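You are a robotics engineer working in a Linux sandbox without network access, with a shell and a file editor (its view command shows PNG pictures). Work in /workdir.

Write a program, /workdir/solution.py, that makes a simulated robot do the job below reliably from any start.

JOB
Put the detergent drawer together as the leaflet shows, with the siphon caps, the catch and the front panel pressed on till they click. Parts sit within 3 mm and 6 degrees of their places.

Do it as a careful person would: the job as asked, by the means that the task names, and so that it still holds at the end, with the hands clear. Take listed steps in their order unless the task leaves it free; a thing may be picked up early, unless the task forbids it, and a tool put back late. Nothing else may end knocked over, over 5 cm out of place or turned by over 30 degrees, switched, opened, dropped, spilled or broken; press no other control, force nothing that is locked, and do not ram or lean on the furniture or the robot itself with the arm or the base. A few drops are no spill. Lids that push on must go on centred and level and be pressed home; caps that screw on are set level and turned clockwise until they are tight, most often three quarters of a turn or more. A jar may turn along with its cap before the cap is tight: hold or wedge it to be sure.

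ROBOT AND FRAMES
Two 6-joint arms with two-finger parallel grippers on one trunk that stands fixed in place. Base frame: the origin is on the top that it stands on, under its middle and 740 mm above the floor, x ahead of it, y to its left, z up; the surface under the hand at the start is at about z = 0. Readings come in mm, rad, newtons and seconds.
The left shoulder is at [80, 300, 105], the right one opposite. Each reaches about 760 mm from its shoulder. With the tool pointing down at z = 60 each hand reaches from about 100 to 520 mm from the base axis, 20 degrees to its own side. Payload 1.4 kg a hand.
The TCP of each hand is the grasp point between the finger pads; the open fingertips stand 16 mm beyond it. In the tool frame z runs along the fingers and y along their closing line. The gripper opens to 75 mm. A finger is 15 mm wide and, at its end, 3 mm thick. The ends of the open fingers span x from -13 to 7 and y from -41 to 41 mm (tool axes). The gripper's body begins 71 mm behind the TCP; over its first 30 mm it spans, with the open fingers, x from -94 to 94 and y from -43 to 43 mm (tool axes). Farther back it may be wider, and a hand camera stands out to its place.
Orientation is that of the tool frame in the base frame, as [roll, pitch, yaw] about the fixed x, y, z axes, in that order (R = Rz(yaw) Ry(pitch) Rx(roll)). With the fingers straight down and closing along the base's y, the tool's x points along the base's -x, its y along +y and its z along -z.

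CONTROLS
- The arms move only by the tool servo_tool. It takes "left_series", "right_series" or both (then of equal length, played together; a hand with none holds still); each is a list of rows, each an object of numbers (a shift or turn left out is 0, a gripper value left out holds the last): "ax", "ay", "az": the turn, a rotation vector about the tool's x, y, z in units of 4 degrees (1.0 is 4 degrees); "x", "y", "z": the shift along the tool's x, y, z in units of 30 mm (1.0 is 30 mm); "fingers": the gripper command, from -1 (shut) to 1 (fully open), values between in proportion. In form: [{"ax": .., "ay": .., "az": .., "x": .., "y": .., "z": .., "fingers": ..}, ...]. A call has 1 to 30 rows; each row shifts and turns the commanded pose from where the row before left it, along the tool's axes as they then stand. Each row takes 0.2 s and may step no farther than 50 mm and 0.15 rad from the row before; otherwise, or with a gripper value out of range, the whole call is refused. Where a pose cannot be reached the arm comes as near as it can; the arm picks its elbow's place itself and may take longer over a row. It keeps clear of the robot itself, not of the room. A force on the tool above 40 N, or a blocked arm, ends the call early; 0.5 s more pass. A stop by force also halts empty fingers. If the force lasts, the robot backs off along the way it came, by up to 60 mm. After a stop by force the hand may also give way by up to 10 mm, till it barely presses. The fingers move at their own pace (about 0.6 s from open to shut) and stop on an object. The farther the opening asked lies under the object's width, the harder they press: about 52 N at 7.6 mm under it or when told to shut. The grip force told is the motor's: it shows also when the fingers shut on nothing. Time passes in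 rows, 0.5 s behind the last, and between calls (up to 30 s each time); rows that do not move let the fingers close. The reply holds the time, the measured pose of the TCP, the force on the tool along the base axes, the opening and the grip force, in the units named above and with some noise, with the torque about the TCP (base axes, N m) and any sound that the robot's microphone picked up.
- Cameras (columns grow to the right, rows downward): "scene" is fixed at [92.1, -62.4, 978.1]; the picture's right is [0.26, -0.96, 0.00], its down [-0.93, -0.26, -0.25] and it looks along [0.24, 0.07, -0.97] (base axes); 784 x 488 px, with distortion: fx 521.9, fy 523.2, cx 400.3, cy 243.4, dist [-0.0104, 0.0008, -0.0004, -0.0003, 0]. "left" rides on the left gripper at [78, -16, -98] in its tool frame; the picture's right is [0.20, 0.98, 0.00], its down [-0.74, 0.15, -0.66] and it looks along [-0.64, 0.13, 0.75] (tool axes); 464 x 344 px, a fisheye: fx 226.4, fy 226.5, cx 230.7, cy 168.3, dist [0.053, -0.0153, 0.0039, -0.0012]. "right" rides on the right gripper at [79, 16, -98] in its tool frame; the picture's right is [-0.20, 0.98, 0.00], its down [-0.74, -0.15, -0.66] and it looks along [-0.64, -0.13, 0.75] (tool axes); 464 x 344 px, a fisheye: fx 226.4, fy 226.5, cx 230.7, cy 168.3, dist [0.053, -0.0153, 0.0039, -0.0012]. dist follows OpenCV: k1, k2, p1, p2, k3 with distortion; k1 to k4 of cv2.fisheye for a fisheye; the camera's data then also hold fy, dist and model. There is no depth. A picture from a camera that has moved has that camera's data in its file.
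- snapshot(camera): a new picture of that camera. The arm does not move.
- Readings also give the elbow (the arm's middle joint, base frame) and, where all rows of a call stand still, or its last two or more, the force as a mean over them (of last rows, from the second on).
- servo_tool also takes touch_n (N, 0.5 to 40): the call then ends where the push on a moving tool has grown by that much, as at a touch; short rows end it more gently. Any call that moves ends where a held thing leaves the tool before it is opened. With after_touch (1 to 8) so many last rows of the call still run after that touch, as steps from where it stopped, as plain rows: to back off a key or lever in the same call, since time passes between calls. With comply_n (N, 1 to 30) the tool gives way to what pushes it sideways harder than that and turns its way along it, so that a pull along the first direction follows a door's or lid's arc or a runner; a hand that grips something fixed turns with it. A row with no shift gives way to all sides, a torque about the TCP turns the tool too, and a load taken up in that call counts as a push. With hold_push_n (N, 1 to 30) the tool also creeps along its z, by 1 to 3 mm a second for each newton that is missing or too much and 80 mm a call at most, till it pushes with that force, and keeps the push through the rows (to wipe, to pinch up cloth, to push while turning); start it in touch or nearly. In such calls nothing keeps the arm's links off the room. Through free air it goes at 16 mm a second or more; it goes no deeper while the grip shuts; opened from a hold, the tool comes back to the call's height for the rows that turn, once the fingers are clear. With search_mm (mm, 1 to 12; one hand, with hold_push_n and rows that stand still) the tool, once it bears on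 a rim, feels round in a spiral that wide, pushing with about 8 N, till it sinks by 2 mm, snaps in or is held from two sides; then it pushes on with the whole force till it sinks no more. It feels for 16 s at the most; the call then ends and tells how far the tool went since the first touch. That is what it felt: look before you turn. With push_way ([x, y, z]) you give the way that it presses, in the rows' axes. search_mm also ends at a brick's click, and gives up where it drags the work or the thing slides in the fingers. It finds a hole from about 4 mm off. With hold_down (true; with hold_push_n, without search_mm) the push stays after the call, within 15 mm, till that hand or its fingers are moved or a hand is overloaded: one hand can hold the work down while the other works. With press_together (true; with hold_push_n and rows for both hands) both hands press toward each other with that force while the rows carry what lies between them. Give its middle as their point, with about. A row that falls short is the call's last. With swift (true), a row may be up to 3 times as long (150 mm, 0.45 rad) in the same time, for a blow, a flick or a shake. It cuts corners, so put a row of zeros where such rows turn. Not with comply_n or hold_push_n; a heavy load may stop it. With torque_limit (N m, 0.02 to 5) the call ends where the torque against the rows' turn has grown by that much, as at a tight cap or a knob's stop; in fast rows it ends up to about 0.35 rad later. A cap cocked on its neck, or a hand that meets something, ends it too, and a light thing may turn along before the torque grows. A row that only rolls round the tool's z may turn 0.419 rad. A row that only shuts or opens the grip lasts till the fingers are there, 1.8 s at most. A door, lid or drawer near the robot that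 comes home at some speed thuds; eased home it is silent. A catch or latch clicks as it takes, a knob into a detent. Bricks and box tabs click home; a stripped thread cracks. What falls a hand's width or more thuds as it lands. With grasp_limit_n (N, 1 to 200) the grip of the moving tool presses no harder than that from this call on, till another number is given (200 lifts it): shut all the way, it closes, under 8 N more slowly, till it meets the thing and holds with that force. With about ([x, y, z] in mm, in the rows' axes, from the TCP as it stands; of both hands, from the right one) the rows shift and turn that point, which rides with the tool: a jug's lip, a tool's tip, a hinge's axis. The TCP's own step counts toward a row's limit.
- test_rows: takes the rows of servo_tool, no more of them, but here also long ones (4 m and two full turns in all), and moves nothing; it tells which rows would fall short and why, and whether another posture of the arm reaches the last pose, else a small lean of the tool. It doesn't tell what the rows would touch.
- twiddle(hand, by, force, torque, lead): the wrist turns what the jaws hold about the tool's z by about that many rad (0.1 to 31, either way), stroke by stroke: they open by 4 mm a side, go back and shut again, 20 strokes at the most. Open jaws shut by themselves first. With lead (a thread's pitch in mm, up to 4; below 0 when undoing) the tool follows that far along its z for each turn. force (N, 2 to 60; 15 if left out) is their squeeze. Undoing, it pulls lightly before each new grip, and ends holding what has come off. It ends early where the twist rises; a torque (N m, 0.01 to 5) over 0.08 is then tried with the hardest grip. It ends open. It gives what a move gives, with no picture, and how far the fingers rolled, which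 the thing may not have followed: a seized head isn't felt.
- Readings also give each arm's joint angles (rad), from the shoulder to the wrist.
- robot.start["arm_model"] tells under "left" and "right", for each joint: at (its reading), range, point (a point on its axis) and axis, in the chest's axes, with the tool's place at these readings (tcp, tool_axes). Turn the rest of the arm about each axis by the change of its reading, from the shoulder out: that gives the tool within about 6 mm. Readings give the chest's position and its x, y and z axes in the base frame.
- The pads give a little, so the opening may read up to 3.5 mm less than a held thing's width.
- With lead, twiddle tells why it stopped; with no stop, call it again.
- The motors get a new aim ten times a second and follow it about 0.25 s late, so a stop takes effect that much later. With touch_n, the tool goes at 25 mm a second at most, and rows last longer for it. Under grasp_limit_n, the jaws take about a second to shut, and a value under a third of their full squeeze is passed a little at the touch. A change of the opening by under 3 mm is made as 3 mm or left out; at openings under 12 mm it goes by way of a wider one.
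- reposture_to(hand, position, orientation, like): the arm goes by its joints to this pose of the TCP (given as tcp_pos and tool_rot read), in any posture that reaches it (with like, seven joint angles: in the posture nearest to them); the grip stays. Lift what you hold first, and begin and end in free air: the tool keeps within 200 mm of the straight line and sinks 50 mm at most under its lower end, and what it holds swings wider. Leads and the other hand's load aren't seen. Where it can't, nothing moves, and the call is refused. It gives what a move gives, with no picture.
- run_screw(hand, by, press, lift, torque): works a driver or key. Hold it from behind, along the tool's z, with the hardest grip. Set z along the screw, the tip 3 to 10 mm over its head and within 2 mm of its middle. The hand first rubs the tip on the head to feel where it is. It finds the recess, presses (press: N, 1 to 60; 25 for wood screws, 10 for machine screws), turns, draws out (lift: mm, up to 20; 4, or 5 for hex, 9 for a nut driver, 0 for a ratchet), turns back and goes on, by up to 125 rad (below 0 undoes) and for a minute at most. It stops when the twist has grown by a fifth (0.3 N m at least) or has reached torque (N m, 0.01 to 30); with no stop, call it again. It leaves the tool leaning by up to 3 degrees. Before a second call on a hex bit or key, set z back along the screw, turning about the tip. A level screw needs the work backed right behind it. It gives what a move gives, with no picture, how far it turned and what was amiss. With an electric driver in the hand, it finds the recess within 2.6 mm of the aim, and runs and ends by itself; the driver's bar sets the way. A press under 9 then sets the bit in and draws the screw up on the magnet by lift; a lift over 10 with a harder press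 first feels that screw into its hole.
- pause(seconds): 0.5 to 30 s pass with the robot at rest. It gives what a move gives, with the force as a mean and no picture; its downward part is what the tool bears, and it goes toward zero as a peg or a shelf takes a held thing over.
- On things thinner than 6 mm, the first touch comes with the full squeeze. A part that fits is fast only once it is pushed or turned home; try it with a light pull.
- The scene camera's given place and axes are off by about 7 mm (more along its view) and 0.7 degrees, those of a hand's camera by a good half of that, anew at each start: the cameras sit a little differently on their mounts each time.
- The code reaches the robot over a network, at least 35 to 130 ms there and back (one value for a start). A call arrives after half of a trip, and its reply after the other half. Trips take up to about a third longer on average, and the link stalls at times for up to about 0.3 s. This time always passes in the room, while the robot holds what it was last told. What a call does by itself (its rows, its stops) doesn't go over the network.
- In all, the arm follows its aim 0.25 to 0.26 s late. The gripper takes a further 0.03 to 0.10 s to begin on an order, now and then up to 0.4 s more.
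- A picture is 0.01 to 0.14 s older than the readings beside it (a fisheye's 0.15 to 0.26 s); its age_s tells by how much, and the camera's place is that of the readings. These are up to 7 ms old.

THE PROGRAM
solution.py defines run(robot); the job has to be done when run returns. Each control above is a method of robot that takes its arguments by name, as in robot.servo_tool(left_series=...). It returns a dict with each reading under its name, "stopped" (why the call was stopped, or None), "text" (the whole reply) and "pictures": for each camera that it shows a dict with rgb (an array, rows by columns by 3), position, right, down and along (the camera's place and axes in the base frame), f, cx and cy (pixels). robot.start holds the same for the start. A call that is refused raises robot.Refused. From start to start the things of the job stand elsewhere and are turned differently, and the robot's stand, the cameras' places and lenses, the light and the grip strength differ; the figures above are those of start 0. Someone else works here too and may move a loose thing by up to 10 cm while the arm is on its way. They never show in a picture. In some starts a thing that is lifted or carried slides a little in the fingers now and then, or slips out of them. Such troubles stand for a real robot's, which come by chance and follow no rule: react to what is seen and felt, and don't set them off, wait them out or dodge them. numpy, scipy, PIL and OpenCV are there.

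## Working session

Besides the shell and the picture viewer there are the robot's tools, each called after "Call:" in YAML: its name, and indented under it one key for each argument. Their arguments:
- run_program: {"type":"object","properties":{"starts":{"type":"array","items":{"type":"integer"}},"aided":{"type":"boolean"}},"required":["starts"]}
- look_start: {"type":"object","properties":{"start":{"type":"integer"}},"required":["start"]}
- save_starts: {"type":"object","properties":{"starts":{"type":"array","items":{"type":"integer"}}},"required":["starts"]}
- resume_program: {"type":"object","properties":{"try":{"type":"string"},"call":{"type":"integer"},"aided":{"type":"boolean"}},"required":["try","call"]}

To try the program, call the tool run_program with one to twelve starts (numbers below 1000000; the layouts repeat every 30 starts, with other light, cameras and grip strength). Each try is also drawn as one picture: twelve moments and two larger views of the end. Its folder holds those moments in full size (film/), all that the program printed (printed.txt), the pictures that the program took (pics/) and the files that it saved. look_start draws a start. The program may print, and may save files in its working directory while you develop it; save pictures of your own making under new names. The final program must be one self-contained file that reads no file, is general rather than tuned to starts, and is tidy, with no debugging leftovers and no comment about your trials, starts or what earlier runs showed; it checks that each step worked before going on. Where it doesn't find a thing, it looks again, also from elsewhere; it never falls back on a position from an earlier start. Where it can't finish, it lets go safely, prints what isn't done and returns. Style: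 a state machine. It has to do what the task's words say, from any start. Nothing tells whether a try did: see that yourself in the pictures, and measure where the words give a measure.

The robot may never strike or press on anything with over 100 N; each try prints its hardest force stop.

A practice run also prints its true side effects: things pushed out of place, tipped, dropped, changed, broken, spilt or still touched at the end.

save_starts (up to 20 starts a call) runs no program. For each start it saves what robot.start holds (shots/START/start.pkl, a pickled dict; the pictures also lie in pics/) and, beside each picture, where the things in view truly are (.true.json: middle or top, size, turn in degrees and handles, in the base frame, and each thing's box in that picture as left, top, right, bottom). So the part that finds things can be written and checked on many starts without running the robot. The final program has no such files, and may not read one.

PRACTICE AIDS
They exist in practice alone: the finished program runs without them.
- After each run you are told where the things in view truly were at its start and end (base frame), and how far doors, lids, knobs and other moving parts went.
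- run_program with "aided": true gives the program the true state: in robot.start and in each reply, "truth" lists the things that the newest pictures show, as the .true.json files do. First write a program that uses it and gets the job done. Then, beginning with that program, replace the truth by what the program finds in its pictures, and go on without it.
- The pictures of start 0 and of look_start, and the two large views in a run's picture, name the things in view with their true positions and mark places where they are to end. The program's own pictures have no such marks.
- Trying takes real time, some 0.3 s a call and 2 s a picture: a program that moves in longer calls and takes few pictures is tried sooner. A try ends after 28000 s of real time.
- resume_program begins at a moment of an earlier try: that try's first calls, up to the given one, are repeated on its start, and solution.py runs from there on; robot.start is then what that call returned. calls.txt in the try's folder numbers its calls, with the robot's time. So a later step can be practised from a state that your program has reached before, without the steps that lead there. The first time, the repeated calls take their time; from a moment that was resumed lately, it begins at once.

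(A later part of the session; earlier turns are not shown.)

```bash
cd /workdir; cat src/d_vision.py src/e_motion.py
```

```text
# ---------------------------------------------------------------- pictures

DARK = "dark"
BLOOM = 0.26  # pixels by which a lit face seems to overhang its edge


def blur(image, sigma):
    return cv2.GaussianBlur(image, (0, 0), sigma)


def sample(image, uv, how=cv2.INTER_LINEAR):
    """Values of an image at pixel places; zero outside."""
    shape = uv.shape[:-1] + image.shape[2:]
    if uv.size == 0:
        return np.zeros(shape)
    return cv2.remap(image, uv.astype(np.float32).reshape(len(uv), -1, 2), None, how).reshape(shape)


class View:
    """A picture with its lens, split into brightness and colour."""

    def __init__(self, picture):
        self.rgb = picture["rgb"]
        self.focal = np.array([picture["f"], picture["fy"]])
        self.centre = np.array([picture["cx"], picture["cy"]])
        self.dist = picture["dist"]
        self.fisheye = picture["model"] == "fisheye"
        left, _, right = np.linalg.svd(np.array([picture["right"], picture["down"], picture["along"]]).T)
        self.told = pose(left @ right, picture["position"])
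        image = blur(self.rgb.astype(np.float32), 0.6)
        self.light = image.mean(-1)
        shares = image / np.maximum(self.light, 1)[..., None]
        plain = (self.light > 60) & (self.light < 220) & (np.ptp(shares, axis=-1) < 0.4)
        self.level = np.median(self.light[plain])
        red, green, blue = (image / np.median(shares[plain], axis=0)).transpose(2, 0, 1)
        self.chroma = blur(np.dstack([red - (green + blue) / 2, (green - blue) * 0.866]), 0.5)
        self.strength = np.linalg.norm(self.chroma, axis=-1) / (self.light + 12)
        self.hue = np.arctan2(self.chroma[..., 1], self.chroma[..., 0]) / DEG
        self.usable = np.zeros(self.light.shape, np.uint8)
        self.usable[3:-3, 3:-3] = 1
        if self.fisheye:
            rows, columns = np.indices(self.light.shape)
            self.usable[np.hypot(columns - self.centre[0], rows - self.centre[1]) > 261] = 0
        self.slopes = {}

    def lens(self, slant):
        """Distance from the picture's middle, in focal lengths, of rays at these angles."""
        d = self.dist
        if self.fisheye:
            t = np.minimum(slant * slant, 2.2)
            return slant * (1 + t * (d[0] + t * (d[1] + t * (d[2] + t * d[3]))))
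        radius = np.tan(np.minimum(slant, 1.2))
        t = np.minimum(radius * radius, 2)
        return radius * (1 + t * (d[0] + t * d[1]))

    def project(self, points):
        across = np.hypot(points[..., 0], points[..., 1]) + 1e-9
        scale = self.lens(np.arctan2(across, points[..., 2])) / across
        return points[..., :2] * scale[..., None] * self.focal + self.centre

    def rays(self, uv):
        flat = (uv - self.centre) / self.focal
        radius = np.linalg.norm(flat, axis=-1, keepdims=True) + 1e-9
        slants = np.linspace(0, 1.2, 400)
        slant = np.interp(radius, self.lens(slants), slants)
        return np.concatenate([flat / radius * np.sin(slant), np.cos(slant)], axis=-1)

    def shows(self, uv):
        return sample(self.usable, uv[:, None], cv2.INTER_NEAREST)[:, 0] > 0

    def share(self, colour):
        """For each pixel, from 0 to 1, how surely it has this colour."""
        if colour is None:
            cream = blur((self.chroma.sum(-1) * 0.7 / (self.light + 12)).astype(np.float32), 1) / 0.08
            white = cream + np.log((self.light + 10) / self.level)
            plain = cv2.erode((self.strength < 0.24).astype(np.uint8), np.ones((3, 3), np.uint8))
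            white -= np.percentile(white[self.usable > 0], 35)
            return (np.clip(white * 4 - 0.6, 0, 1) * plain).astype(np.float32)
        hue, strength = colour
        off = np.abs((self.hue - hue + 180) % 360 - 180)
        width = 11 if 15 < hue < 60 else 24
        return (np.clip(self.strength / strength * 3.5 - 1.2, 0, 1) * np.clip((width - off) / 4, 0, 1)).astype(np.float32)

    def signals(self, colour):
        """Two images to find edges in: brightness, and what sets this colour off from the rest."""
        if colour in (None, DARK):
            return np.dstack([self.light, -self.light])
        way = np.array([np.cos(colour[0] * DEG), np.sin(colour[0] * DEG)], np.float32)
        return np.dstack([self.light, self.chroma @ way / colour[1] * 0.6]).astype(np.float32)

    def slope(self, colour, sigma):
        """Gradients of both signals after blurring, against the brightness around."""
        if (colour, sigma) not in self.slopes:
            image = blur(self.signals(colour), sigma)
            gradient = np.stack([cv2.Sobel(image, -1, 1, 0), cv2.Sobel(image, -1, 0, 1)], -1) * sigma / 8
            self.slopes[colour, sigma] = (gradient / (image[..., :1, None] + 20)).reshape(*self.light.shape, 4)
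        return self.slopes[colour, sigma]


class Outline:
    """The edges of a shape that a camera sees, each with the side that should be the brighter one.

    Light comes from the way that is up; where that is zero, in the shade, either side may be the brighter one.
    """

    def __init__(self, view, shape, colour, T, up, screens=()):
        self.view, self.colour = view, colour
        eye = inv(T)[:3, 3]
        ray = unit(eye - shape.point)
        facing_first, facing_second = (shape.first * ray).sum(1) > 0, (shape.second * ray).sum(1) > 0
        crease = facing_first & facing_second
        i = np.flatnonzero((facing_first != facing_second) | (crease & shape.sharp))
        i = i[~shape.hides(eye, shape.point[i] + 0.3 * unit(shape.first[i] + shape.second[i]) + 0.3 * ray[i])]
        self.whole = len(i)
        i = i[view.shows(view.project(apply(T, shape.point[i])))]
        for screen, place, margin in screens:
            local = inv(place)
            i = i[~screen.hides(local[:3, 3], apply(local @ T, shape.point[i]), margin)]
        point, first, second, crease = shape.point[i], shape.first[i], shape.second[i], crease[i]
        grazing = unit(np.cross(shape.along[i], ray[i]))
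        outward = np.where(crease[:, None], unit(first + second), grazing * np.sign((grazing * (first + second)).sum(1))[:, None])
        point = point + shape.rounding[i, None] * (outward - first - second)
        soft = crease & (shape.rounding[i] > 1)
        uv = view.project(apply(T, point))
        along = view.project(apply(T, point + shape.along[i])) - uv
        lit_first = np.where(crease, first @ up > second @ up, facing_first[i])[:, None]
        lit, other = np.where(lit_first, first, second), np.where(lit_first, second, first)
        inward = unit(lit * (lit * other).sum(1)[:, None] - other)
        normal = unit(along)[:, ::-1] * [-1, 1]
        normal *= np.sign(((view.project(apply(T, point + 0.5 * inward)) - uv) * normal).sum(1))[:, None]
        beside = apply(inv(T), view.rays(uv - 1.5 * normal) * 3000)
        rim = ~crease & ~shape.hides(eye, beside)
        top = (lit @ up > 0.7) & ~(crease & (other @ up > 0.7))
        length = np.linalg.norm(along, axis=1)
        keep = length > 0.25 * np.linalg.norm(shape.along[i], axis=1) * view.focal[0] / np.linalg.norm(eye - point, axis=1)
        keep &= rim | (colour != DARK)
        self.channel = (rim & (colour is not None)).astype(int)[keep]
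        self.signed = (top | (rim & (colour is not None)))[keep]
        self.point, self.uv, self.normal, self.rim = point[keep], uv[keep], normal[keep], rim[keep]
        self.weight = np.minimum(length[keep] / 3, 1) * np.where(self.signed, 1, 0.4) * np.where(soft[keep], 0.25, 1)
        self.telling = self.signed | (not up.any())
        self.length = length[keep][self.telling].sum()

    def steps(self, reach):
        """Places and clearness of the steps in the picture across each edge."""
        across = np.arange(-reach - 1, reach + 1.01, 0.5)
        along = self.normal[:, ::-1] * [-1, 1]
        places = (self.uv[:, None, None] + across[:, None, None] * self.normal[:, None, None]
                  + np.array([-1.2, 0, 1.2])[:, None] * along[:, None, None])
        profile = sample(self.view.signals(self.colour), places).mean(2)
        profile = profile[np.arange(len(profile)), :, self.channel] * 120 / self.view.level
        rise = profile[:, 2:] - profile[:, :-2]
        rise = np.where(self.signed[:, None], rise, np.abs(rise))
        before, here, after = rise[:, :-2], rise[:, 1:-1], rise[:, 2:]
        peak = (here >= before) & (here > after) & (here > 2)
        place = across[2:-2] + 0.25 * (before - after) / np.minimum(before - 2 * here + after, -1e-6)
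        return np.where(peak, place, 99) + BLOOM * (self.signed & (self.channel == 0))[:, None], np.minimum(here / 10, 1) * peak

    def slopes(self, T):
        """Pixel places of the edges, and how they move across themselves as the shape is nudged."""
        points = apply(T, self.point)
        uv = self.view.project(points)
        shift = np.stack([((self.view.project(points + 0.1 * T[:3, k]) - uv) * self.normal).sum(1) * 10
                          for k in range(3)], 1)
        return uv, np.c_[shift, np.cross(self.point, shift)]


def search(outline, T, cov, pixels):
    """Random search for the pose whose edges lie best on the picture's, within the covariance."""
    rng = np.random.default_rng(0)
    i = np.flatnonzero(outline.telling)
    i = i[::max(1, len(i) // 150)]
    point = outline.point[i]
    way = np.zeros((len(i), 2, 2))
    way[np.arange(len(i)), outline.channel[i]] = outline.normal[i]
    root = np.linalg.cholesky(cov + 1e-12 * np.eye(6))
    tries = rng.normal(size=(int(np.clip(pixels ** 2 * 12, 200, 3000)), 6)) * 1.2
    tries[0], scale = 0, 1.0
    while True:
        sigma = 3.0 if scale * pixels > 6 else 2.0 if scale * pixels > 2.5 else 1.2
        moves = tries @ root.T
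        moved = point @ Rotation.from_rotvec(moves[:, 3:]).as_matrix().transpose(0, 2, 1) + moves[:, None, :3]
        slope = sample(outline.view.slope(outline.colour, sigma), outline.view.project(apply(T, moved)))
        steps = np.tanh((slope * way.reshape(-1, 4)).sum(-1) / 0.06)
        score = np.where(outline.signed[i], steps, np.abs(steps)).mean(1) - 0.002 * (tries ** 2).sum(1)
        best = tries[np.argsort(-score)[:24]]
        scale *= 0.6
        if scale * pixels < 0.6:
            return T @ nudge(root @ best[0])
        jolts = rng.normal(size=(240, 6)) * scale * rng.uniform(0.2, 1, (240, 1))
        tries = np.vstack([best, best[rng.integers(len(best), size=240)] + jolts])


class Sighting:
    """A shape's pose in a camera's frame, fitted to the picture from a guess with a covariance."""

    def __init__(self, view, shape, colour, guess, cov, up, screens=()):
        self.pose, self.score, self.length, self.seen = guess, 0.0, 0.0, 0.0
        outline = Outline(view, shape, colour, guess, up, screens)
        if outline.length < 15:
            return
        slopes = outline.slopes(guess)[1]
        pixels = np.sqrt(((slopes @ cov) * slopes).sum(1).mean())
        T = search(outline, guess, cov, pixels) if pixels > 1.2 else guess
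        prior = np.linalg.inv(cov + spread(0.01, 0.01))
        for reach in (3.5, 2.5, 2.0):
            outline = Outline(view, shape, colour, T, up, screens)
            if outline.length < 15:
                return
            places, clear = outline.steps(reach)
            rows = np.arange(len(places))
            for sigma in reach * np.array([0.6, 0.4, 0.3, 0.3]):
                uv, slopes = outline.slopes(T)
                gaps = places - ((uv - outline.uv) * outline.normal).sum(1)[:, None]
                likeness = clear * np.exp(-0.5 * (gaps / sigma) ** 2)
                pick = likeness.argmax(1)
                gap, match = gaps[rows, pick], likeness[rows, pick]
                weighted = slopes.T * match * outline.weight / sigma ** 2
                self.information = weighted @ slopes
                move = np.linalg.solve(self.information + prior, weighted @ gap - prior @ offset(inv(guess) @ T))
                self.pull = weighted @ gap - self.information @ move
                T = T @ nudge(move)
        self.pose, self.outline, self.gap, self.match, self.slopes = T, outline, gap, match, slopes
        self.length, self.seen = outline.length, len(outline.point) / outline.whole
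        self.score = np.average(match[outline.telling], weights=outline.weight[outline.telling])


def silhouette(view, kind, T):
    """The pixels that a thing covers, as a mask and the place of the mask's corner."""
    outlines = [view.project(apply(T, points)) for points in kind.lumps]
    corner = np.floor(np.vstack(outlines).min(0)).astype(int) - 8
    size = np.ceil(np.vstack(outlines).max(0)).astype(int) + 8 - corner
    mask = np.zeros(size[::-1], np.uint8)
    for outline in outlines:
        cv2.fillConvexPoly(mask, cv2.convexHull(((outline - corner) * 16).astype(np.int32)), 1, shift=4)
    return mask, corner


def window(image, corner, shape):
    """Part of an image; zero outside."""
    shift = np.float32([[1, 0, -corner[0]], [0, 1, -corner[1]]])
    return cv2.warpAffine(image, shift, (int(shape[1]), int(shape[0])), flags=cv2.INTER_NEAREST)


def contrast(view, kind, T, share, free, reach):
    """How much better a thing's silhouette has its colour than the ring round it, at the best shift in pixels."""
    mask, corner = silhouette(view, kind, T)
    ring = cv2.dilate(mask, np.ones((9, 9), np.uint8)) - cv2.dilate(mask, np.ones((3, 3), np.uint8))
    shape = np.add(mask.shape, 2 * reach)
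    share, free = window(share, corner - reach, shape), window(free, corner - reach, shape)
    means = []
    for part in (mask.astype(np.float32), ring.astype(np.float32)):
        count = cv2.matchTemplate(free, part, cv2.TM_CCORR)
        means.append((cv2.matchTemplate(share * free, part, cv2.TM_CCORR) / (count + 5), count / (part.sum() + 1)))
    (inside, shown), (outside, _) = means
    score = (inside - outside) * np.minimum(shown / kind.enough, 1)
    best = np.unravel_index(score.argmax(), score.shape)
    return score[best], np.array(best[::-1]) - reach


def ribbing(view, T):
    """How clearly the catch's ribs show if it has this pose, as lines on its top or as teeth on its outline.

    Above 1 is clear; zero if they can't be told from there.
    """
    ray = unit(inv(T)[:3, 3] - [0, 0, 27])
    if abs(ray[0]) > 0.85:
        lines, channel, clear = grid([9 * np.sign(ray[0])], np.linspace(25.5, 30, 10)), 1, 0.015
    elif ray[2] > 0.4:
        lines, channel, clear = grid(np.linspace(-7, 7, 20), [27.6]), 0, 0.01
    else:
        return 0
    y = np.linspace(-12, 12, 49)
    values = sample(view.signals(ORANGE), view.project(apply(T, [[(x, along, z) for along in y] for x, z in lines])))
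    taper = np.cos(y / 13 * np.pi / 2)
    trends = np.linalg.qr(taper[:, None] * np.vander(y, 4))[0]
    beat = taper * np.exp(2j * np.pi * y / RIB_PITCH)
    beat = taper * (beat - trends @ (trends.T @ beat)) * 2 / (taper @ taper)
    return abs(values[..., channel].mean(0) @ beat) / (values[..., 0].mean() + 1) / clear


# ---------------------------------------------------------------- moving an arm

SAG = np.array([-1.5, -2.5, 10, -2.5, -1.5, -1.5]) / 1000  # rad by which the joints rest off their aim
PLAY = np.array([7.5, 25.5, 19.5, 12.5, 12.5, 12.5]) / 1000  # rad that friction keeps them short of it
RUN_UP = np.array([14, 16, 16, 14, 10, 12]) / 1000  # rad that take up the gears' slack
STIFFNESS = np.array([80, 80, 80, 10, 10, 10]) * 1000.0  # N mm per rad


class Halted(Exception):
    """An arm's move ended early, or has no way."""

    def __init__(self, arm, reason):
        super().__init__("%s arm: %s" % (arm.hand, reason))
        self.arm = arm


def row_between(a, b):
    step = offset(inv(a) @ b) / np.r_[[30] * 3, [4 * DEG] * 3]
    return dict(zip(("x", "y", "z", "ax", "ay", "az"), step.tolist()))


def grip_row(width):
    return {"fingers": float(np.clip(width / 37.6 - 1, -1, 1))}


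class Drive:
    """Moves an arm along joint paths, leading each joint by the play that its friction gives it."""

    def __init__(self, robot, hand):
        self.robot, self.hand, self.other = robot, hand, None
        self.clicked = False
        self.read(robot.start)
        self.aim, self.aim_known = self.q.copy(), True
        self.lead, self.way, self.gain = -SAG, np.zeros(6), 1

    def read(self, reply):
        R = Rotation.from_euler("xyz", reply[self.hand + "_tool_rot"]).as_matrix()
        self.q = inverse(self.hand, pose(R, reply[self.hand + "_tcp_pos"]))
        self.posture = reply[self.hand + "_joint angles"]
        self.width, self.squeeze = reply[self.hand + "_gripper_width"], reply[self.hand + "_finger_force"]

    def take(self, reply):
        """Takes in the reply to a move of this arm. A stop sets the aims of both arms to where they are."""
        self.clicked |= bool(re.search("^heard:.*(snap|click)", reply["text"], re.MULTILINE))
        for arm in (self, self.other):
            arm.read(reply)
            if reply["stopped"]:
                arm.aim, arm.aim_known, arm.way = arm.q, True, np.zeros(6)

    def send(self, rows):
        for i in range(0, len(rows), 30):
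            reply = self.robot.servo_tool(**{self.hand + "_series": rows[i:i + 30]})
            self.take(reply)
            if reply["stopped"]:
                raise Halted(self, reply["stopped"])
            if re.search("out of reach|would meet", reply["text"]):
                self.aim, self.aim_known, self.way = self.q - SAG, False, np.zeros(6)
                raise Halted(self, "it fell short")

    def play(self, aims, width=None, still=1):
        """Takes the aim through these joint angles, each in a row of its own or in several."""
        rows, aims = [], np.clip(aims, LOWEST + 0.01, HIGHEST - 0.01)
        for before, aim in zip([self.aim, *aims], aims):
            count, excess = int(np.abs(aim - before).max() / 0.13), 1.01
            while excess > 1:
                count = max(count + 1, int(count * excess))
                poses = forward(self.hand, np.linspace(before, aim, count + 1))
                steps = np.array([offset(inv(a) @ b) for a, b in zip(poses, poses[1:])])
                excess = max(np.linalg.norm(steps[:, :3], axis=1).max() / 45, np.linalg.norm(steps[:, 3:], axis=1).max() / 0.145)
            rows += [row_between(a, b) for a, b in zip(poses, poses[1:])]
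        if width is not None:
            rows[0].update(grip_row(width))
        self.aim = aims[-1]
        self.send(rows + [{}] * still)

    def reset_aim(self):
        """In free air, makes the aim a known one again."""
        T = forward(self.hand, self.q - SAG)
        try:
            reply = self.robot.reposture_to(hand=self.hand, position=T[:3, 3].tolist(), like=self.posture,
                                            orientation=Rotation.from_matrix(T[:3, :3]).as_euler("xyz").tolist())
        except self.robot.Refused:
            return
        self.aim, self.aim_known, self.lead = inverse(self.hand, T), True, -SAG
        self.take(reply)

    def follow(self, path, width=None, still=3):
        """Goes briskly through joint angles, taking up most of the play where a joint turns back."""
        aims, before = [], self.q
        for q in path:
            if np.abs(q - before).max() < 1e-9 and aims:
                continue
            way = np.where(np.abs(q - before) > 0.001, np.sign(q - before), self.way)
            if not aims and np.abs(q - before).max() < 0.05:
                aims.append(before + self.lead + way * PLAY * 0.8)
            self.lead = (self.lead + SAG) * np.exp(-np.linalg.norm(q - before) / 0.6) - SAG
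            aims.append(q + self.lead + way * PLAY * 0.8)
            self.way, before = way, q
        self.gain = 0.8
        self.play(aims, width, still)

    def approach(self, q, run_up):
        """Eases up to these angles over a run-up for each joint, and learns by how much the aim has to lead."""
        way = np.sign(run_up)
        self.play([q - run_up + self.lead - way * PLAY] * 2
                  + [q - share * run_up + self.lead + way * PLAY for share in (1, 0.6, 0.3, 0.1, 0)])
        excess = self.lead + SAG + self.gain * (q - self.q)
        self.lead = np.clip(excess, -0.04, 0.04) - SAG
        self.aim_known &= np.abs(excess).max() < 0.04
        self.way, self.gain = way, max(self.gain / (1 + self.gain), 0.35)

    def glide(self, path):
        """Goes on slowly through joint angles, each joint one way, turning back only those that have far to go."""
        way = np.where(np.abs(path[-1] - self.q) > 0.005, np.sign(path[-1] - self.q), self.way)
        turning = [self.q + self.lead + way * PLAY * 0.8] * bool((way != self.way).any())
        self.way = way
        self.play(turning + list(path + self.lead + way * PLAY))

    def creep(self, q):
        """Goes a little farther toward these angles, with the joints that need not turn back."""
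        self.play([self.aim + np.where((q - self.q) * self.way > 0, q - self.q, 0)])

    def relax(self):
        """Stops pushing on anything."""
        self.way = np.zeros(6)
        self.play([(self.aim + self.q - SAG) / 2, self.q - SAG])

    def bending(self, point, force):
        """How far the aim has to lie ahead for this force, in the tool's axes, at this point of the tool."""
        return jacobian(self.hand, self.q).T @ np.r_[force, np.cross(point, force)] / STIFFNESS

    def fingers(self, width):
        self.send([grip_row(width), {}])
```

```bash
cd /workdir; cat src/f_belief.py
```

```text
# ---------------------------------------------------------------- what is where

STATES = 132
DRIFT = 0.005  # rad by which a joint's reading is off, beyond its steady error
LINKS = [Shape([drum(0, 36, length, 36)], 50) for length in (UPPER_ARM, 252, WRIST)]


class Belief:
    """One Kalman filter over the arms' reading errors and the poses of the cameras and the things."""

    def __init__(self):
        self.cov = np.zeros((STATES, STATES))
        self.members, self.used = [], 0

    def join(self, member, count):
        self.members.append(member)
        self.used += count
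        return slice(self.used - count, self.used)

    def transform(self, rows, slopes):
        """Replaces some states by sums of all."""
        self.cov[rows] = slopes @ self.cov
        self.cov[:, rows] = self.cov @ slopes.T

    def update(self, slopes, information, pull):
        """Takes in a measurement of slopes @ state, given as its information and information times residual."""
        gain = self.cov @ slopes.T @ np.linalg.inv(np.eye(len(slopes)) + information @ slopes @ self.cov @ slopes.T)
        step = gain @ pull
        self.cov -= gain @ information @ slopes @ self.cov
        self.cov = (self.cov + self.cov.T) / 2
        for member in self.members:
            member.correct(step[member.rows])


class Frame:
    """An uncertain pose within another frame."""

    def __init__(self, belief, parent, place, cov):
        self.belief, self.rows = belief, belief.join(self, 6)
        self.put(parent, place, cov)

    def put(self, parent, place, cov):
        self.parent, self.pose = parent, place
        self.belief.cov[self.rows] = self.belief.cov[:, self.rows] = 0
        self.loosen(cov)

    def move_to(self, parent):
        """Hands the frame over to another parent, where it is."""
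        self.pose, slopes = self.within(parent) if parent else (self.world(), self.motion())
        self.parent = parent
        self.belief.transform(self.rows, slopes)

    def loosen(self, cov):
        self.belief.cov[self.rows, self.rows] += cov

    def correct(self, step):
        self.pose = self.pose @ nudge(step)

    def world(self):
        return self.parent.world() @ self.pose if self.parent else self.pose

    def motion(self):
        """How the frame moves, in its own axes, with the filter's states."""
        slopes = adjoint(inv(self.pose)) @ self.parent.motion() if self.parent else np.zeros((6, STATES))
        slopes[:, self.rows] += np.eye(6)
        return slopes

    def within(self, other):
        """The pose in another frame, and how that moves with the states."""
        T = inv(other.world()) @ self.world()
        return T, self.motion() - adjoint(inv(T)) @ other.motion()


class Arm(Drive):
    """An arm whose true joint angles are its readings plus a steady and a drifting error."""

    def __init__(self, robot, hand, belief):
        self.belief, self.rows = belief, belief.join(self, 12)
        self.errors, self.shunned = np.zeros(12), []
        belief.cov[self.rows, self.rows] = np.diag(np.r_[[0.03] * 6, [DRIFT] * 6] ** 2)
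        self.tool = Frame(belief, self, np.eye(4), spread(1.5, 0.4))
        self.camera = Frame(belief, self.tool, drawn_mount(hand), spread(4, 0.4))
        super().__init__(robot, hand)

    def take(self, reply):
        before = self.q
        super().take(reply)
        kept = np.exp(-np.linalg.norm(self.q - before) / 1.5 - 0.03)
        rows = slice(self.rows.start + 6, self.rows.stop)
        self.errors[6:] *= kept
        self.belief.cov[rows] *= kept
        self.belief.cov[:, rows] *= kept
        self.belief.cov[rows, rows] += np.eye(6) * DRIFT ** 2 * (1 - kept ** 2)

    def correct(self, step):
        self.errors += step

    def error(self):
        return self.errors[:6] + self.errors[6:]

    def world(self):
        return forward(self.hand, self.q + self.error())

    def motion(self):
        slopes = np.zeros((6, STATES))
        slopes[:, self.rows] = np.tile(jacobian(self.hand, self.q + self.error()), 2)
        return slopes

    def joints_for(self, T):
        """The readings at which the tool truly has these poses."""
        return inverse(self.hand, T @ inv(self.tool.pose)) - self.error()

    def tool_at(self, q):
        return forward(self.hand, q + self.error()) @ self.tool.pose

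    def run_up(self, T):
        """Joint steps over which the tool comes down to this pose, each long enough to take up the gears' slack."""
        q = self.joints_for(T)
        for height in (8, 12, 16, 20):
            down = (self.joints_for(shifted(T, -4 * EZ)) - q) * height / 4
            steps = np.where(down < 0, -1, 1) * np.maximum(np.abs(down), RUN_UP)
            if self.tool_at(q - steps)[2, 3] > T[2, 3] + 6:
                break
        return steps

    def screens(self, margin):
        """The arm's shapes, with their poses and margins, as they hide things from a camera."""
        places = chain(self.hand, self.q + self.error())[1]
        links = [pose(Rotation.align_vectors([unit(b - a)], [EZ])[0].as_matrix(), a) for a, b in zip(places, places[1:])]
        return [(gripper(round(self.width)), self.tool.world(), margin)] + [(s, T, 4) for s, T in zip(LINKS, links)]


class Thing(Frame):
    """A part, or something else on the table. Its parent is what it stands in or is held by."""

    def __init__(self, belief, name, kind):
        super().__init__(belief, None, np.eye(4), 0)
        self.name, self.kind = name, kind
        self.known = self.fitted = self.handled = self.oriented = False
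        self.score = self.look = 0

    def middle(self):
        return apply(self.world(), self.kind.shape.middle)

    def perched(self):
        return apply(self.world(), self.kind.surface)[:, 2].min() > 3

    def lay(self, place, mm, degrees, perched=False):
        """Takes it to rest at this pose."""
        self.put(None, place, on_table(place, self.kind, mm, degrees, perched))
        self.known, self.oriented = True, self.kind is not CATCH

    def turn_over(self, S):
        """Describes it anew after a turn that leaves it the same."""
        slopes = np.zeros((6, STATES))
        slopes[:, self.rows] = adjoint(inv(S))
        self.pose = self.pose @ S
        self.belief.transform(self.rows, slopes)

    def rides_on(self, other):
        return self.parent is other or isinstance(self.parent, Thing) and self.parent.rides_on(other)

    def held(self):
        return self.parent is not None and not isinstance(self.parent, Thing)

    def slide(self, mm, degrees):
        """Covariance of a slide: in the fingers, in its seat or on the table."""
        if self.held():
            A = adjoint(inv(self.pose) @ pose(None, PAD))
            return A @ spread(mm * np.array([1, 0.1, 1]), degrees * np.array([0.3, 1, 0.3])) @ A.T
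        return spread(mm, degrees) if self.parent else on_table(self.world(), self.kind, mm, degrees)

    def unsettle(self, mm, degrees):
        self.loosen(self.slide(mm, degrees))

    def pinch(self, arm, grasp):
        """Takes it into the fingers, which centre it and turn it to their faces."""
        self.move_to(arm.tool)
        point, normal = apply(grasp, PAD), self.pose[:3, :3] @ grasp[:3, 1]
        squared = pose(Rotation.align_vectors([EY], [normal])[0].as_matrix() @ self.pose[:3, :3])
        self.pose = shifted(squared, apply(self.pose, point) * [1, 0, 1] - apply(squared, point))
        A = adjoint(inv(self.pose) @ pose(None, PAD))
        slopes = np.zeros((6, STATES))
        slopes[:, self.rows] = A @ np.diag([1, 0, 1, 0, 1, 0]) @ np.linalg.inv(A)
        self.belief.transform(self.rows, slopes)
        self.loosen(A @ spread([0.7, 0.4, 0.7], [1, 1.5, 1]) @ A.T)
        self.handled, self.fitted, arm.clicked = True, False, False


def on_table(T, kind, mm, degrees, perched=False):
    """Covariance of a pose that may slide and turn on the table; perched on something, it may also rise and tilt."""
    A = adjoint(inv(T) @ pose(None, apply(T, kind.shape.middle)))
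    rise, tilt = (8, 450 / kind.shape.radius) if perched else (0.2, 0.1)
    return A @ spread([mm, mm, rise], [tilt, tilt, degrees]) @ A.T


def apart(kind, a, b):
    """How far the corners of a thing lie apart at two poses, at its best turn."""
    return min(np.linalg.norm(apply(a @ S, kind.surface) - apply(b, kind.surface), axis=1).max() for S in kind.turns)


def nearest_rest(kind, T, rests):
    """Of some ways to rest on the table, the one nearest to a pose."""
    return max(rests, key=lambda rest: max(rest[2, :3] @ (T @ S)[2, :3] for S in kind.turns))


def nearest_turn(kind, T, wanted):
    """The turn that leaves a thing the same and brings its pose nearest to the wanted one."""
    return max(kind.turns, key=lambda S: np.trace((T @ S)[:3, :3].T @ wanted[:3, :3]))


def levelled(kind, T, rest):
    """The pose on the table nearest to this one in which a thing rests like that."""
    rest = max((rest @ S for S in kind.turns), key=lambda turned: turned[2, :3] @ T[2, :3])
    M = T[:3, :3] @ rest[:3, :3].T
    flat = pose(turn(np.arctan2(M[1, 0] - M[0, 1], M[0, 0] + M[1, 1]) * EZ)) @ rest
    return shifted(flat, (apply(T, kind.shape.middle) - apply(flat, kind.shape.middle)) * [1, 1, 0])


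def misjudgement(shape, T):
    """Covariance of the errors that all edges share when a camera has a shape at this pose."""
    ray = shape.middle - inv(T)[:3, 3]
    mm = 0.001 * np.linalg.norm(ray) * (1 + shape.rounding.max() / 2)
    depth = np.r_[0.001 * ray * np.linalg.norm(ray) / shape.radius, 0, 0, 0]
    A = adjoint(pose(None, shape.middle))
    return A @ (spread(mm, mm / shape.levers / DEG) + np.outer(depth, depth)) @ A.T


def passing(kind):
    """The share of its edges that a thing has to match."""
    return 0.45 if kind in (DRAWER, STAND) else 0.5


class World:
    """The things on the table, found and followed in the cameras' pictures."""

    def __init__(self, robot):
        self.robot, self.belief = robot, Belief()
        self.arms = [Arm(robot, hand, self.belief) for hand in HANDS]
        self.arms[0].other, self.arms[1].other = self.arms[::-1]
        self.guise = Frame(self.belief, None, np.eye(4), 0)
        self.overhead = Frame(self.belief, None, View(robot.start["pictures"]["scene"]).told, spread(8, 0.7))
        kinds = {"drawer": DRAWER, "leaflet": LEAFLET, "panel": PANEL, "softener cup": SOFTENER, "bleach cup": BLEACH,
                 "basket": BASKET, "catch": CATCH, "stand": STAND, "gate": GATE, "first cap": CAP, "second cap": CAP}
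        self.things = {name: Thing(self.belief, name, kind) for name, kind in kinds.items()}
        self.drawer, self.stand, self.gate = (self.things[name] for name in ("drawer", "stand", "gate"))
        self.gate.put(self.stand, SLOT, spread([3, 1, 0.3], [3, 0.3, 1]))
        self.gate.oriented = True
        self.looks = 0
        for arm in self.arms:
            self.view = View(robot.start["pictures"][arm.hand])
            self.see_fingers(arm)

    def known(self, but=None):
        return [t for t in self.things.values() if t.known and t is not but]

    def pinch(self, thing, arm, grasp):
        """Gives a thing to an arm. Its camera will always misjudge it in the same way: that is the thing's guise."""
        thing.pinch(arm, grasp)
        self.guise.put(thing, np.eye(4), misjudgement(thing.kind.shape, thing.within(arm.camera)[0]))

    def load(self, arm):
        """Points on what an arm holds, in the tool's frame."""
        return next((apply(t.pose, t.kind.surface) for t in self.things.values() if t.parent is arm.tool), None)

    def look(self, arm=None, only=None):
        """Takes a picture and brings the belief up to date, on all things or only on the drawer and these."""
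        name = arm.hand if arm else "scene"
        self.view = View(self.robot.snapshot(camera=name)["pictures"][name])
        self.camera = arm.camera if arm else self.overhead
        self.looks += 1
        things = [t for t in self.things.values() if t is not self.drawer and (only is None or t in only)]
        eye = self.camera.world()[:3, 3]
        order = sorted(things, key=lambda t: np.linalg.norm(t.middle() - eye) / t.kind.shape.radius * (1 + 9 * (t.kind is LEAFLET)))
        if not self.drawer.known:
            self.seek(self.drawer)
        elif not self.follow(self.drawer):
            self.trail(self.drawer)
        missed = [t for t in order if t.known and not self.follow(t)]
        for thing in things:
            lost = not thing.known or thing in missed and not self.follow(thing)
            if lost and thing.parent in (None, self.stand) and self.steady():
                self.seek(thing)

    def seen(self, thing):
        return thing.known and thing.look == self.looks

    def steady(self):
        """Whether the camera's pose beside the drawer is known well."""
        slopes = self.camera.within(self.drawer)[1][3:]
        return self.drawer.known and np.trace(slopes @ self.belief.cov @ slopes.T) < (2.5 * DEG) ** 2

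    def screens(self, thing, place):
        """All that may hide a thing at this pose: shapes, their poses and margins."""
        shapes = [s for arm in self.arms for s in arm.screens(0.3 if thing.parent is arm.tool else 1.5)]
        for other in self.things.values():
            if other.rides_on(thing):
                shapes.append((other.kind.shape, place @ inv(thing.world()) @ other.world(), 0.3))
            elif other.known and other is not thing:
                shapes.append((other.kind.shape, other.world(), 0.3 if thing.rides_on(other) else 0.8))
        return shapes

    def sight(self, thing, T, cov):
        camera = self.camera.world()
        up = unit([0, -0.88, 0.47]) if thing.kind is LEAFLET else (camera @ T)[2, :3] * (thing.kind is not PANEL or not thing.held())
        screens = [(shape, inv(camera) @ place, margin) for shape, place, margin in self.screens(thing, camera @ T)]
        return Sighting(self.view, thing.kind.shape, thing.kind.colour, T, cov, up, screens)

    def fuse(self, sighting, frame, camera, shape, suspect):
        """Takes a sighting into the filter. If it is far off, the suspect has slid; without one it is left out."""
        T, slopes = frame.within(camera)
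        damping = np.linalg.inv(np.eye(6) + sighting.information @ misjudgement(shape, T) * (0.2 if frame is self.guise else 1))
        information = damping @ sighting.information
        pull = damping @ (sighting.pull + sighting.information @ offset(inv(T) @ sighting.pose))
        if shape is CAP.shape:
            information[5] = information[:, 5] = pull[5] = 0
        expected = information + information @ slopes @ self.belief.cov @ slopes.T @ information
        self.surprise = pull @ np.linalg.solve(expected + 1e-6 * np.diag(np.diag(expected)) + 1e-9 * np.eye(6), pull)
        if self.surprise > 30 and suspect:
            move = offset(inv(T) @ sighting.pose)
            degrees = np.linalg.norm(move[3:]) / DEG * (suspect.kind.shape is shape)
            suspect.unsettle(max(np.linalg.norm(move[:3]), 3), max(degrees, 100 / suspect.kind.shape.radius))
        elif self.surprise > 60:
            return False
        self.belief.update(slopes, information, pull)
        return True

    def see_fingers(self, arm):
        T, slopes = arm.tool.within(arm.camera)
        shape = finger_ends(OPEN + 1.3)
        sighting = Sighting(self.view, shape, DARK, T, slopes @ self.belief.cov @ slopes.T + spread(0.3, 0.01), -EZ)
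        if sighting.score > 0.4:
            self.fuse(sighting, arm.tool, arm.camera, shape, None)

    def follow(self, thing):
        """Fits a thing near where it is thought to be; false if the picture should show it there but doesn't."""
        own = thing.held() and thing.parent is self.camera.parent
        frame, shape = self.guise if own else thing, thing.kind.shape
        T, slopes = frame.within(self.camera)
        distance = np.linalg.norm(apply(T, shape.middle))
        if self.seen(thing) or shape.radius / distance * self.view.focal[0] < 7:
            return True
        cov = slopes @ self.belief.cov @ slopes.T
        if thing is not self.drawer and not thing.held() and not self.steady():
            return True
        sighting = self.sight(thing, T, cov * 1.5 + spread(0.2, 0.2))
        if sighting.length < 40 or sighting.seen < 0.2:
            return True
        if thing is self.drawer:
            doubtful, slide, better = 0.8, thing.slide(10, 3), sighting.score + 0.08
        else:
            doubtful = 0 if thing.fitted or not (thing.parent or thing.handled) else 0.42 if own else 0.7
            slide, better = thing.slide(max(shape.radius / 12, 4), 6), max(sighting.score + 0.12, 0.58)
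        if sighting.score < doubtful:
            wider = self.sight(thing, T, cov * 1.5 + spread(0.2, 0.2) + slide)
            sighting = wider if wider.score > better else sighting
        thing.score = sighting.score
        if thing.fitted:
            suspect = self.drawer if sighting.score > 0.7 else None
        else:
            suspect = thing if sighting.score > 0.58 or not thing.handled else None
        needed = 0.7 if own and thing.kind is PANEL else passing(thing.kind)
        if sighting.score > needed and self.fuse(sighting, frame, self.camera, shape, suspect):
            thing.look = self.looks
        return self.seen(thing) or sighting.seen < (0.3 if thing is self.drawer else 0.4)

    def trail(self, thing):
        """Looks for a thing by its edges alone, farther and farther round the place where it was."""
        T, slopes = thing.within(self.camera)
        cov = slopes @ self.belief.cov @ slopes.T + on_table(thing.world(), thing.kind, 10, 3)
        best = None
        for shift in sorted(grid(range(-100, 101, 25), range(-100, 101, 25), [0]), key=np.linalg.norm)[1:61]:
            sighting = self.sight(thing, T @ pose(None, shift), cov)
            if sighting.seen > 0.25 and sighting.score > (best.score if best else max(0.55, thing.score + 0.2)):
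                best = sighting
                if best.score > 0.7:
                    break
        if best:
            thing.lay(levelled(thing.kind, self.camera.world() @ best.pose, thing.kind.rests[0]), 60, 20)
            self.fuse(best, thing, self.camera, thing.kind.shape, thing)
            thing.score, thing.look = best.score, self.looks

    def uncovered(self, thing):
        """The pixels in which a thing may be sought: not the robot's, the leaflet's, or those of its like."""
        view, camera = self.view, self.camera.world()
        uv = np.stack(np.meshgrid(*[np.arange(1.5, n, 4) for n in view.light.shape[::-1]]), -1)
        rays = view.rays(uv).reshape(-1, 3) @ camera[:3, :3].T
        ends = camera[:3, 3] + rays * (camera[2, 3] / np.maximum(-rays[:, 2], 0.05))[:, None]
        free = np.ones(len(ends), bool)
        covers = [s for arm in self.arms for s in arm.screens(3)]
        covers += [(t.kind.shape.hull, t.world(), 8 if t.kind is LEAFLET else 3) for t in self.known(thing)
                   if (t.kind.colour == thing.kind.colour or t.kind is LEAFLET) and not t.rides_on(thing)]
        for shape, T, margin in covers:
            free &= ~shape.hides(apply(inv(T), camera[:3, 3]), apply(inv(T), ends), margin)
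        free = cv2.resize(free.reshape(uv.shape[:2]).astype(np.float32), view.light.shape[::-1]) > 0.5
        if thing.kind.colour in (BROWN, None):
            free &= cv2.dilate(view.share(BLUE), np.ones((3, 3), np.uint8)) < 0.5
        return (free * view.usable).astype(np.float32)

    def ground(self, uv, height):
        """Where the rays through pixels meet a level."""
        camera = self.camera.world()
        rays = self.view.rays(uv) @ camera[:3, :3].T
        return camera[:3, 3] + rays * ((camera[2, 3] - height) / np.maximum(-rays[..., 2], 0.05))[..., None]

    def seeds(self, kind, share):
        """Places on the table where the picture has much of a colour."""
        if kind is LEAFLET:
            return grid(range(430, 680, 60), range(-420, 321, 60), [0])
        rows, columns = np.nonzero(cv2.erode((share > 0.5).astype(np.uint8), np.ones((3, 3), np.uint8)))
        places = self.ground(np.c_[columns, rows], kind.shape.middle[2]) * [1, 1, 0]
        front, side = (560, 560) if kind is DRAWER else (680, 760)
        places = places[(places[:, 0] > -20) & (places[:, 0] < front) & (np.abs(places[:, 1]) < side)]
        seeds = []
        while len(places) > 8 and len(seeds) < 12:
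            near = np.linalg.norm(places[::len(places) // 100 + 1, None, :2] - places[:, :2], axis=2) < kind.shape.radius * 0.8
            seeds.append(places[near[near.sum(1).argmax()]].mean(0))
            places = places[np.linalg.norm(places - seeds[-1], axis=1) > kind.shape.radius * 0.8]
        return seeds

    def perches(self, kind, seeds):
        """Places in, on and against the drawer and the stand that the camera could take for these on the table."""
        eye = self.camera.world()[:3, 3] - kind.shape.middle[2] * EZ
        levels = grid([self.drawer], (FLOOR, RIM / 2, RIM)) + grid([self.stand], (10, 21))
        places = [(under, seed + (eye - seed) * level / eye[2]) for seed in seeds for under, level in levels if under.known]
        return [p for under, p in places if under.kind.shape.hull.distance(apply(inv(under.world()), p)) < 15]

    def guesses(self, thing, share, free):
        """Poses at which a thing's silhouette suits the picture, the best first, each with the number of its rest."""
        kind, view, back = thing.kind, self.view, inv(self.camera.world())
        found, seeds, rests = [], self.seeds(kind, share * free), kind.rests[:kind.usual]
        if thing.handled and kind is not PANEL:
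            seeds, rests = seeds + self.perches(kind, seeds), kind.rests
        for seed, (number, rest) in itertools.product(seeds, enumerate(rests)):
            upright = abs(rest[2, 2]) > 0.9
            period = 15 if kind is CAP and upright else 180 if upright and len(kind.turns) > 1 else 360
            for yaw in (-97, -90, -83) if kind is LEAFLET else range(0, period, 15):
                T = pose(about(EZ, yaw), seed) @ rest
                middle = apply(T, kind.shape.middle)
                local = apply(back, middle)
                size = kind.shape.radius / np.linalg.norm(local) * view.focal[0]
                if 7 < size < 260 and local[2] > 0.3 * np.linalg.norm(local):
                    score, shift = contrast(view, kind, back @ T, share, free, int(min(size * 0.6, 14 if kind is LEAFLET else 40)))
                    if score > 0.3:
                        found.append((score, shifted(T, self.ground(view.project(local) + shift, middle[2]) - middle), number))
        best = []
        for score, T, number in sorted(found, key=lambda f: -f[0])[:60 + 100 * thing.handled]:
            same = (n == number and apart(kind, T, other) < min(0.6 * kind.shape.radius, 18 + 100 * (kind.colour is None))
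                    for _, other, n in best)
            if len(best) < 8 + 8 * thing.handled and (not best or score > 0.7 * best[0][0]) and not any(same):
                best.append((score, T, number))
        return best

    def seek(self, thing):
        """Looks for a thing anywhere in the picture."""
        kind, camera = thing.kind, self.camera
        if thing.parent is self.stand and not thing.handled:
            thing.known = self.stand.known
            return thing.known and self.follow(thing)
        if kind is CAP and not (self.gate.known or self.gate.handled):
            return
        share, free = self.view.share(kind.colour), self.uncovered(thing)
        results = []
        for score, T, number in self.guesses(thing, share, free):
            guess, perched = inv(camera.world()) @ T, T[2, 3] > kind.rests[number][2, 3] + 1
            slopes = adjoint(inv(guess)) @ camera.motion()
            loose = on_table(T, kind, 20, 4) if kind is LEAFLET else on_table(T, kind, 2 + 0.05 * kind.shape.radius, 6, perched)
            sighting = self.sight(thing, guess, loose + slopes @ self.belief.cov @ slopes.T * (0.05 if self.steady() else 0.5))
            score = contrast(self.view, kind, sighting.pose, share, free, 0)[0]
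            if sighting.score > passing(kind) and sighting.seen > 0.5 and score > (0.3 if kind in (DRAWER, LEAFLET) else 0.55):
                results.append((sighting.score + score - 0.12 * (number >= kind.usual) - 0.06 * perched, number, perched, sighting))
                if kind is DRAWER and sighting.score > 0.7:
                    break
        if results:
            _, number, perched, sighting = max(results, key=lambda r: r[0])
            before, T = thing.world(), camera.world() @ sighting.pose
            thing.lay(T if perched else levelled(kind, T, kind.rests[number]), 60, 20, perched)
            self.fuse(sighting, thing, camera, kind.shape, thing)
            thing.turn_over(nearest_turn(kind, thing.world(), before))
            thing.score, thing.look = sighting.score, self.looks
        elif thing.known and kind is not LEAFLET:
            thing.known = contrast(self.view, kind, thing.within(camera)[0], share, free, 3)[0] > 0.25
```

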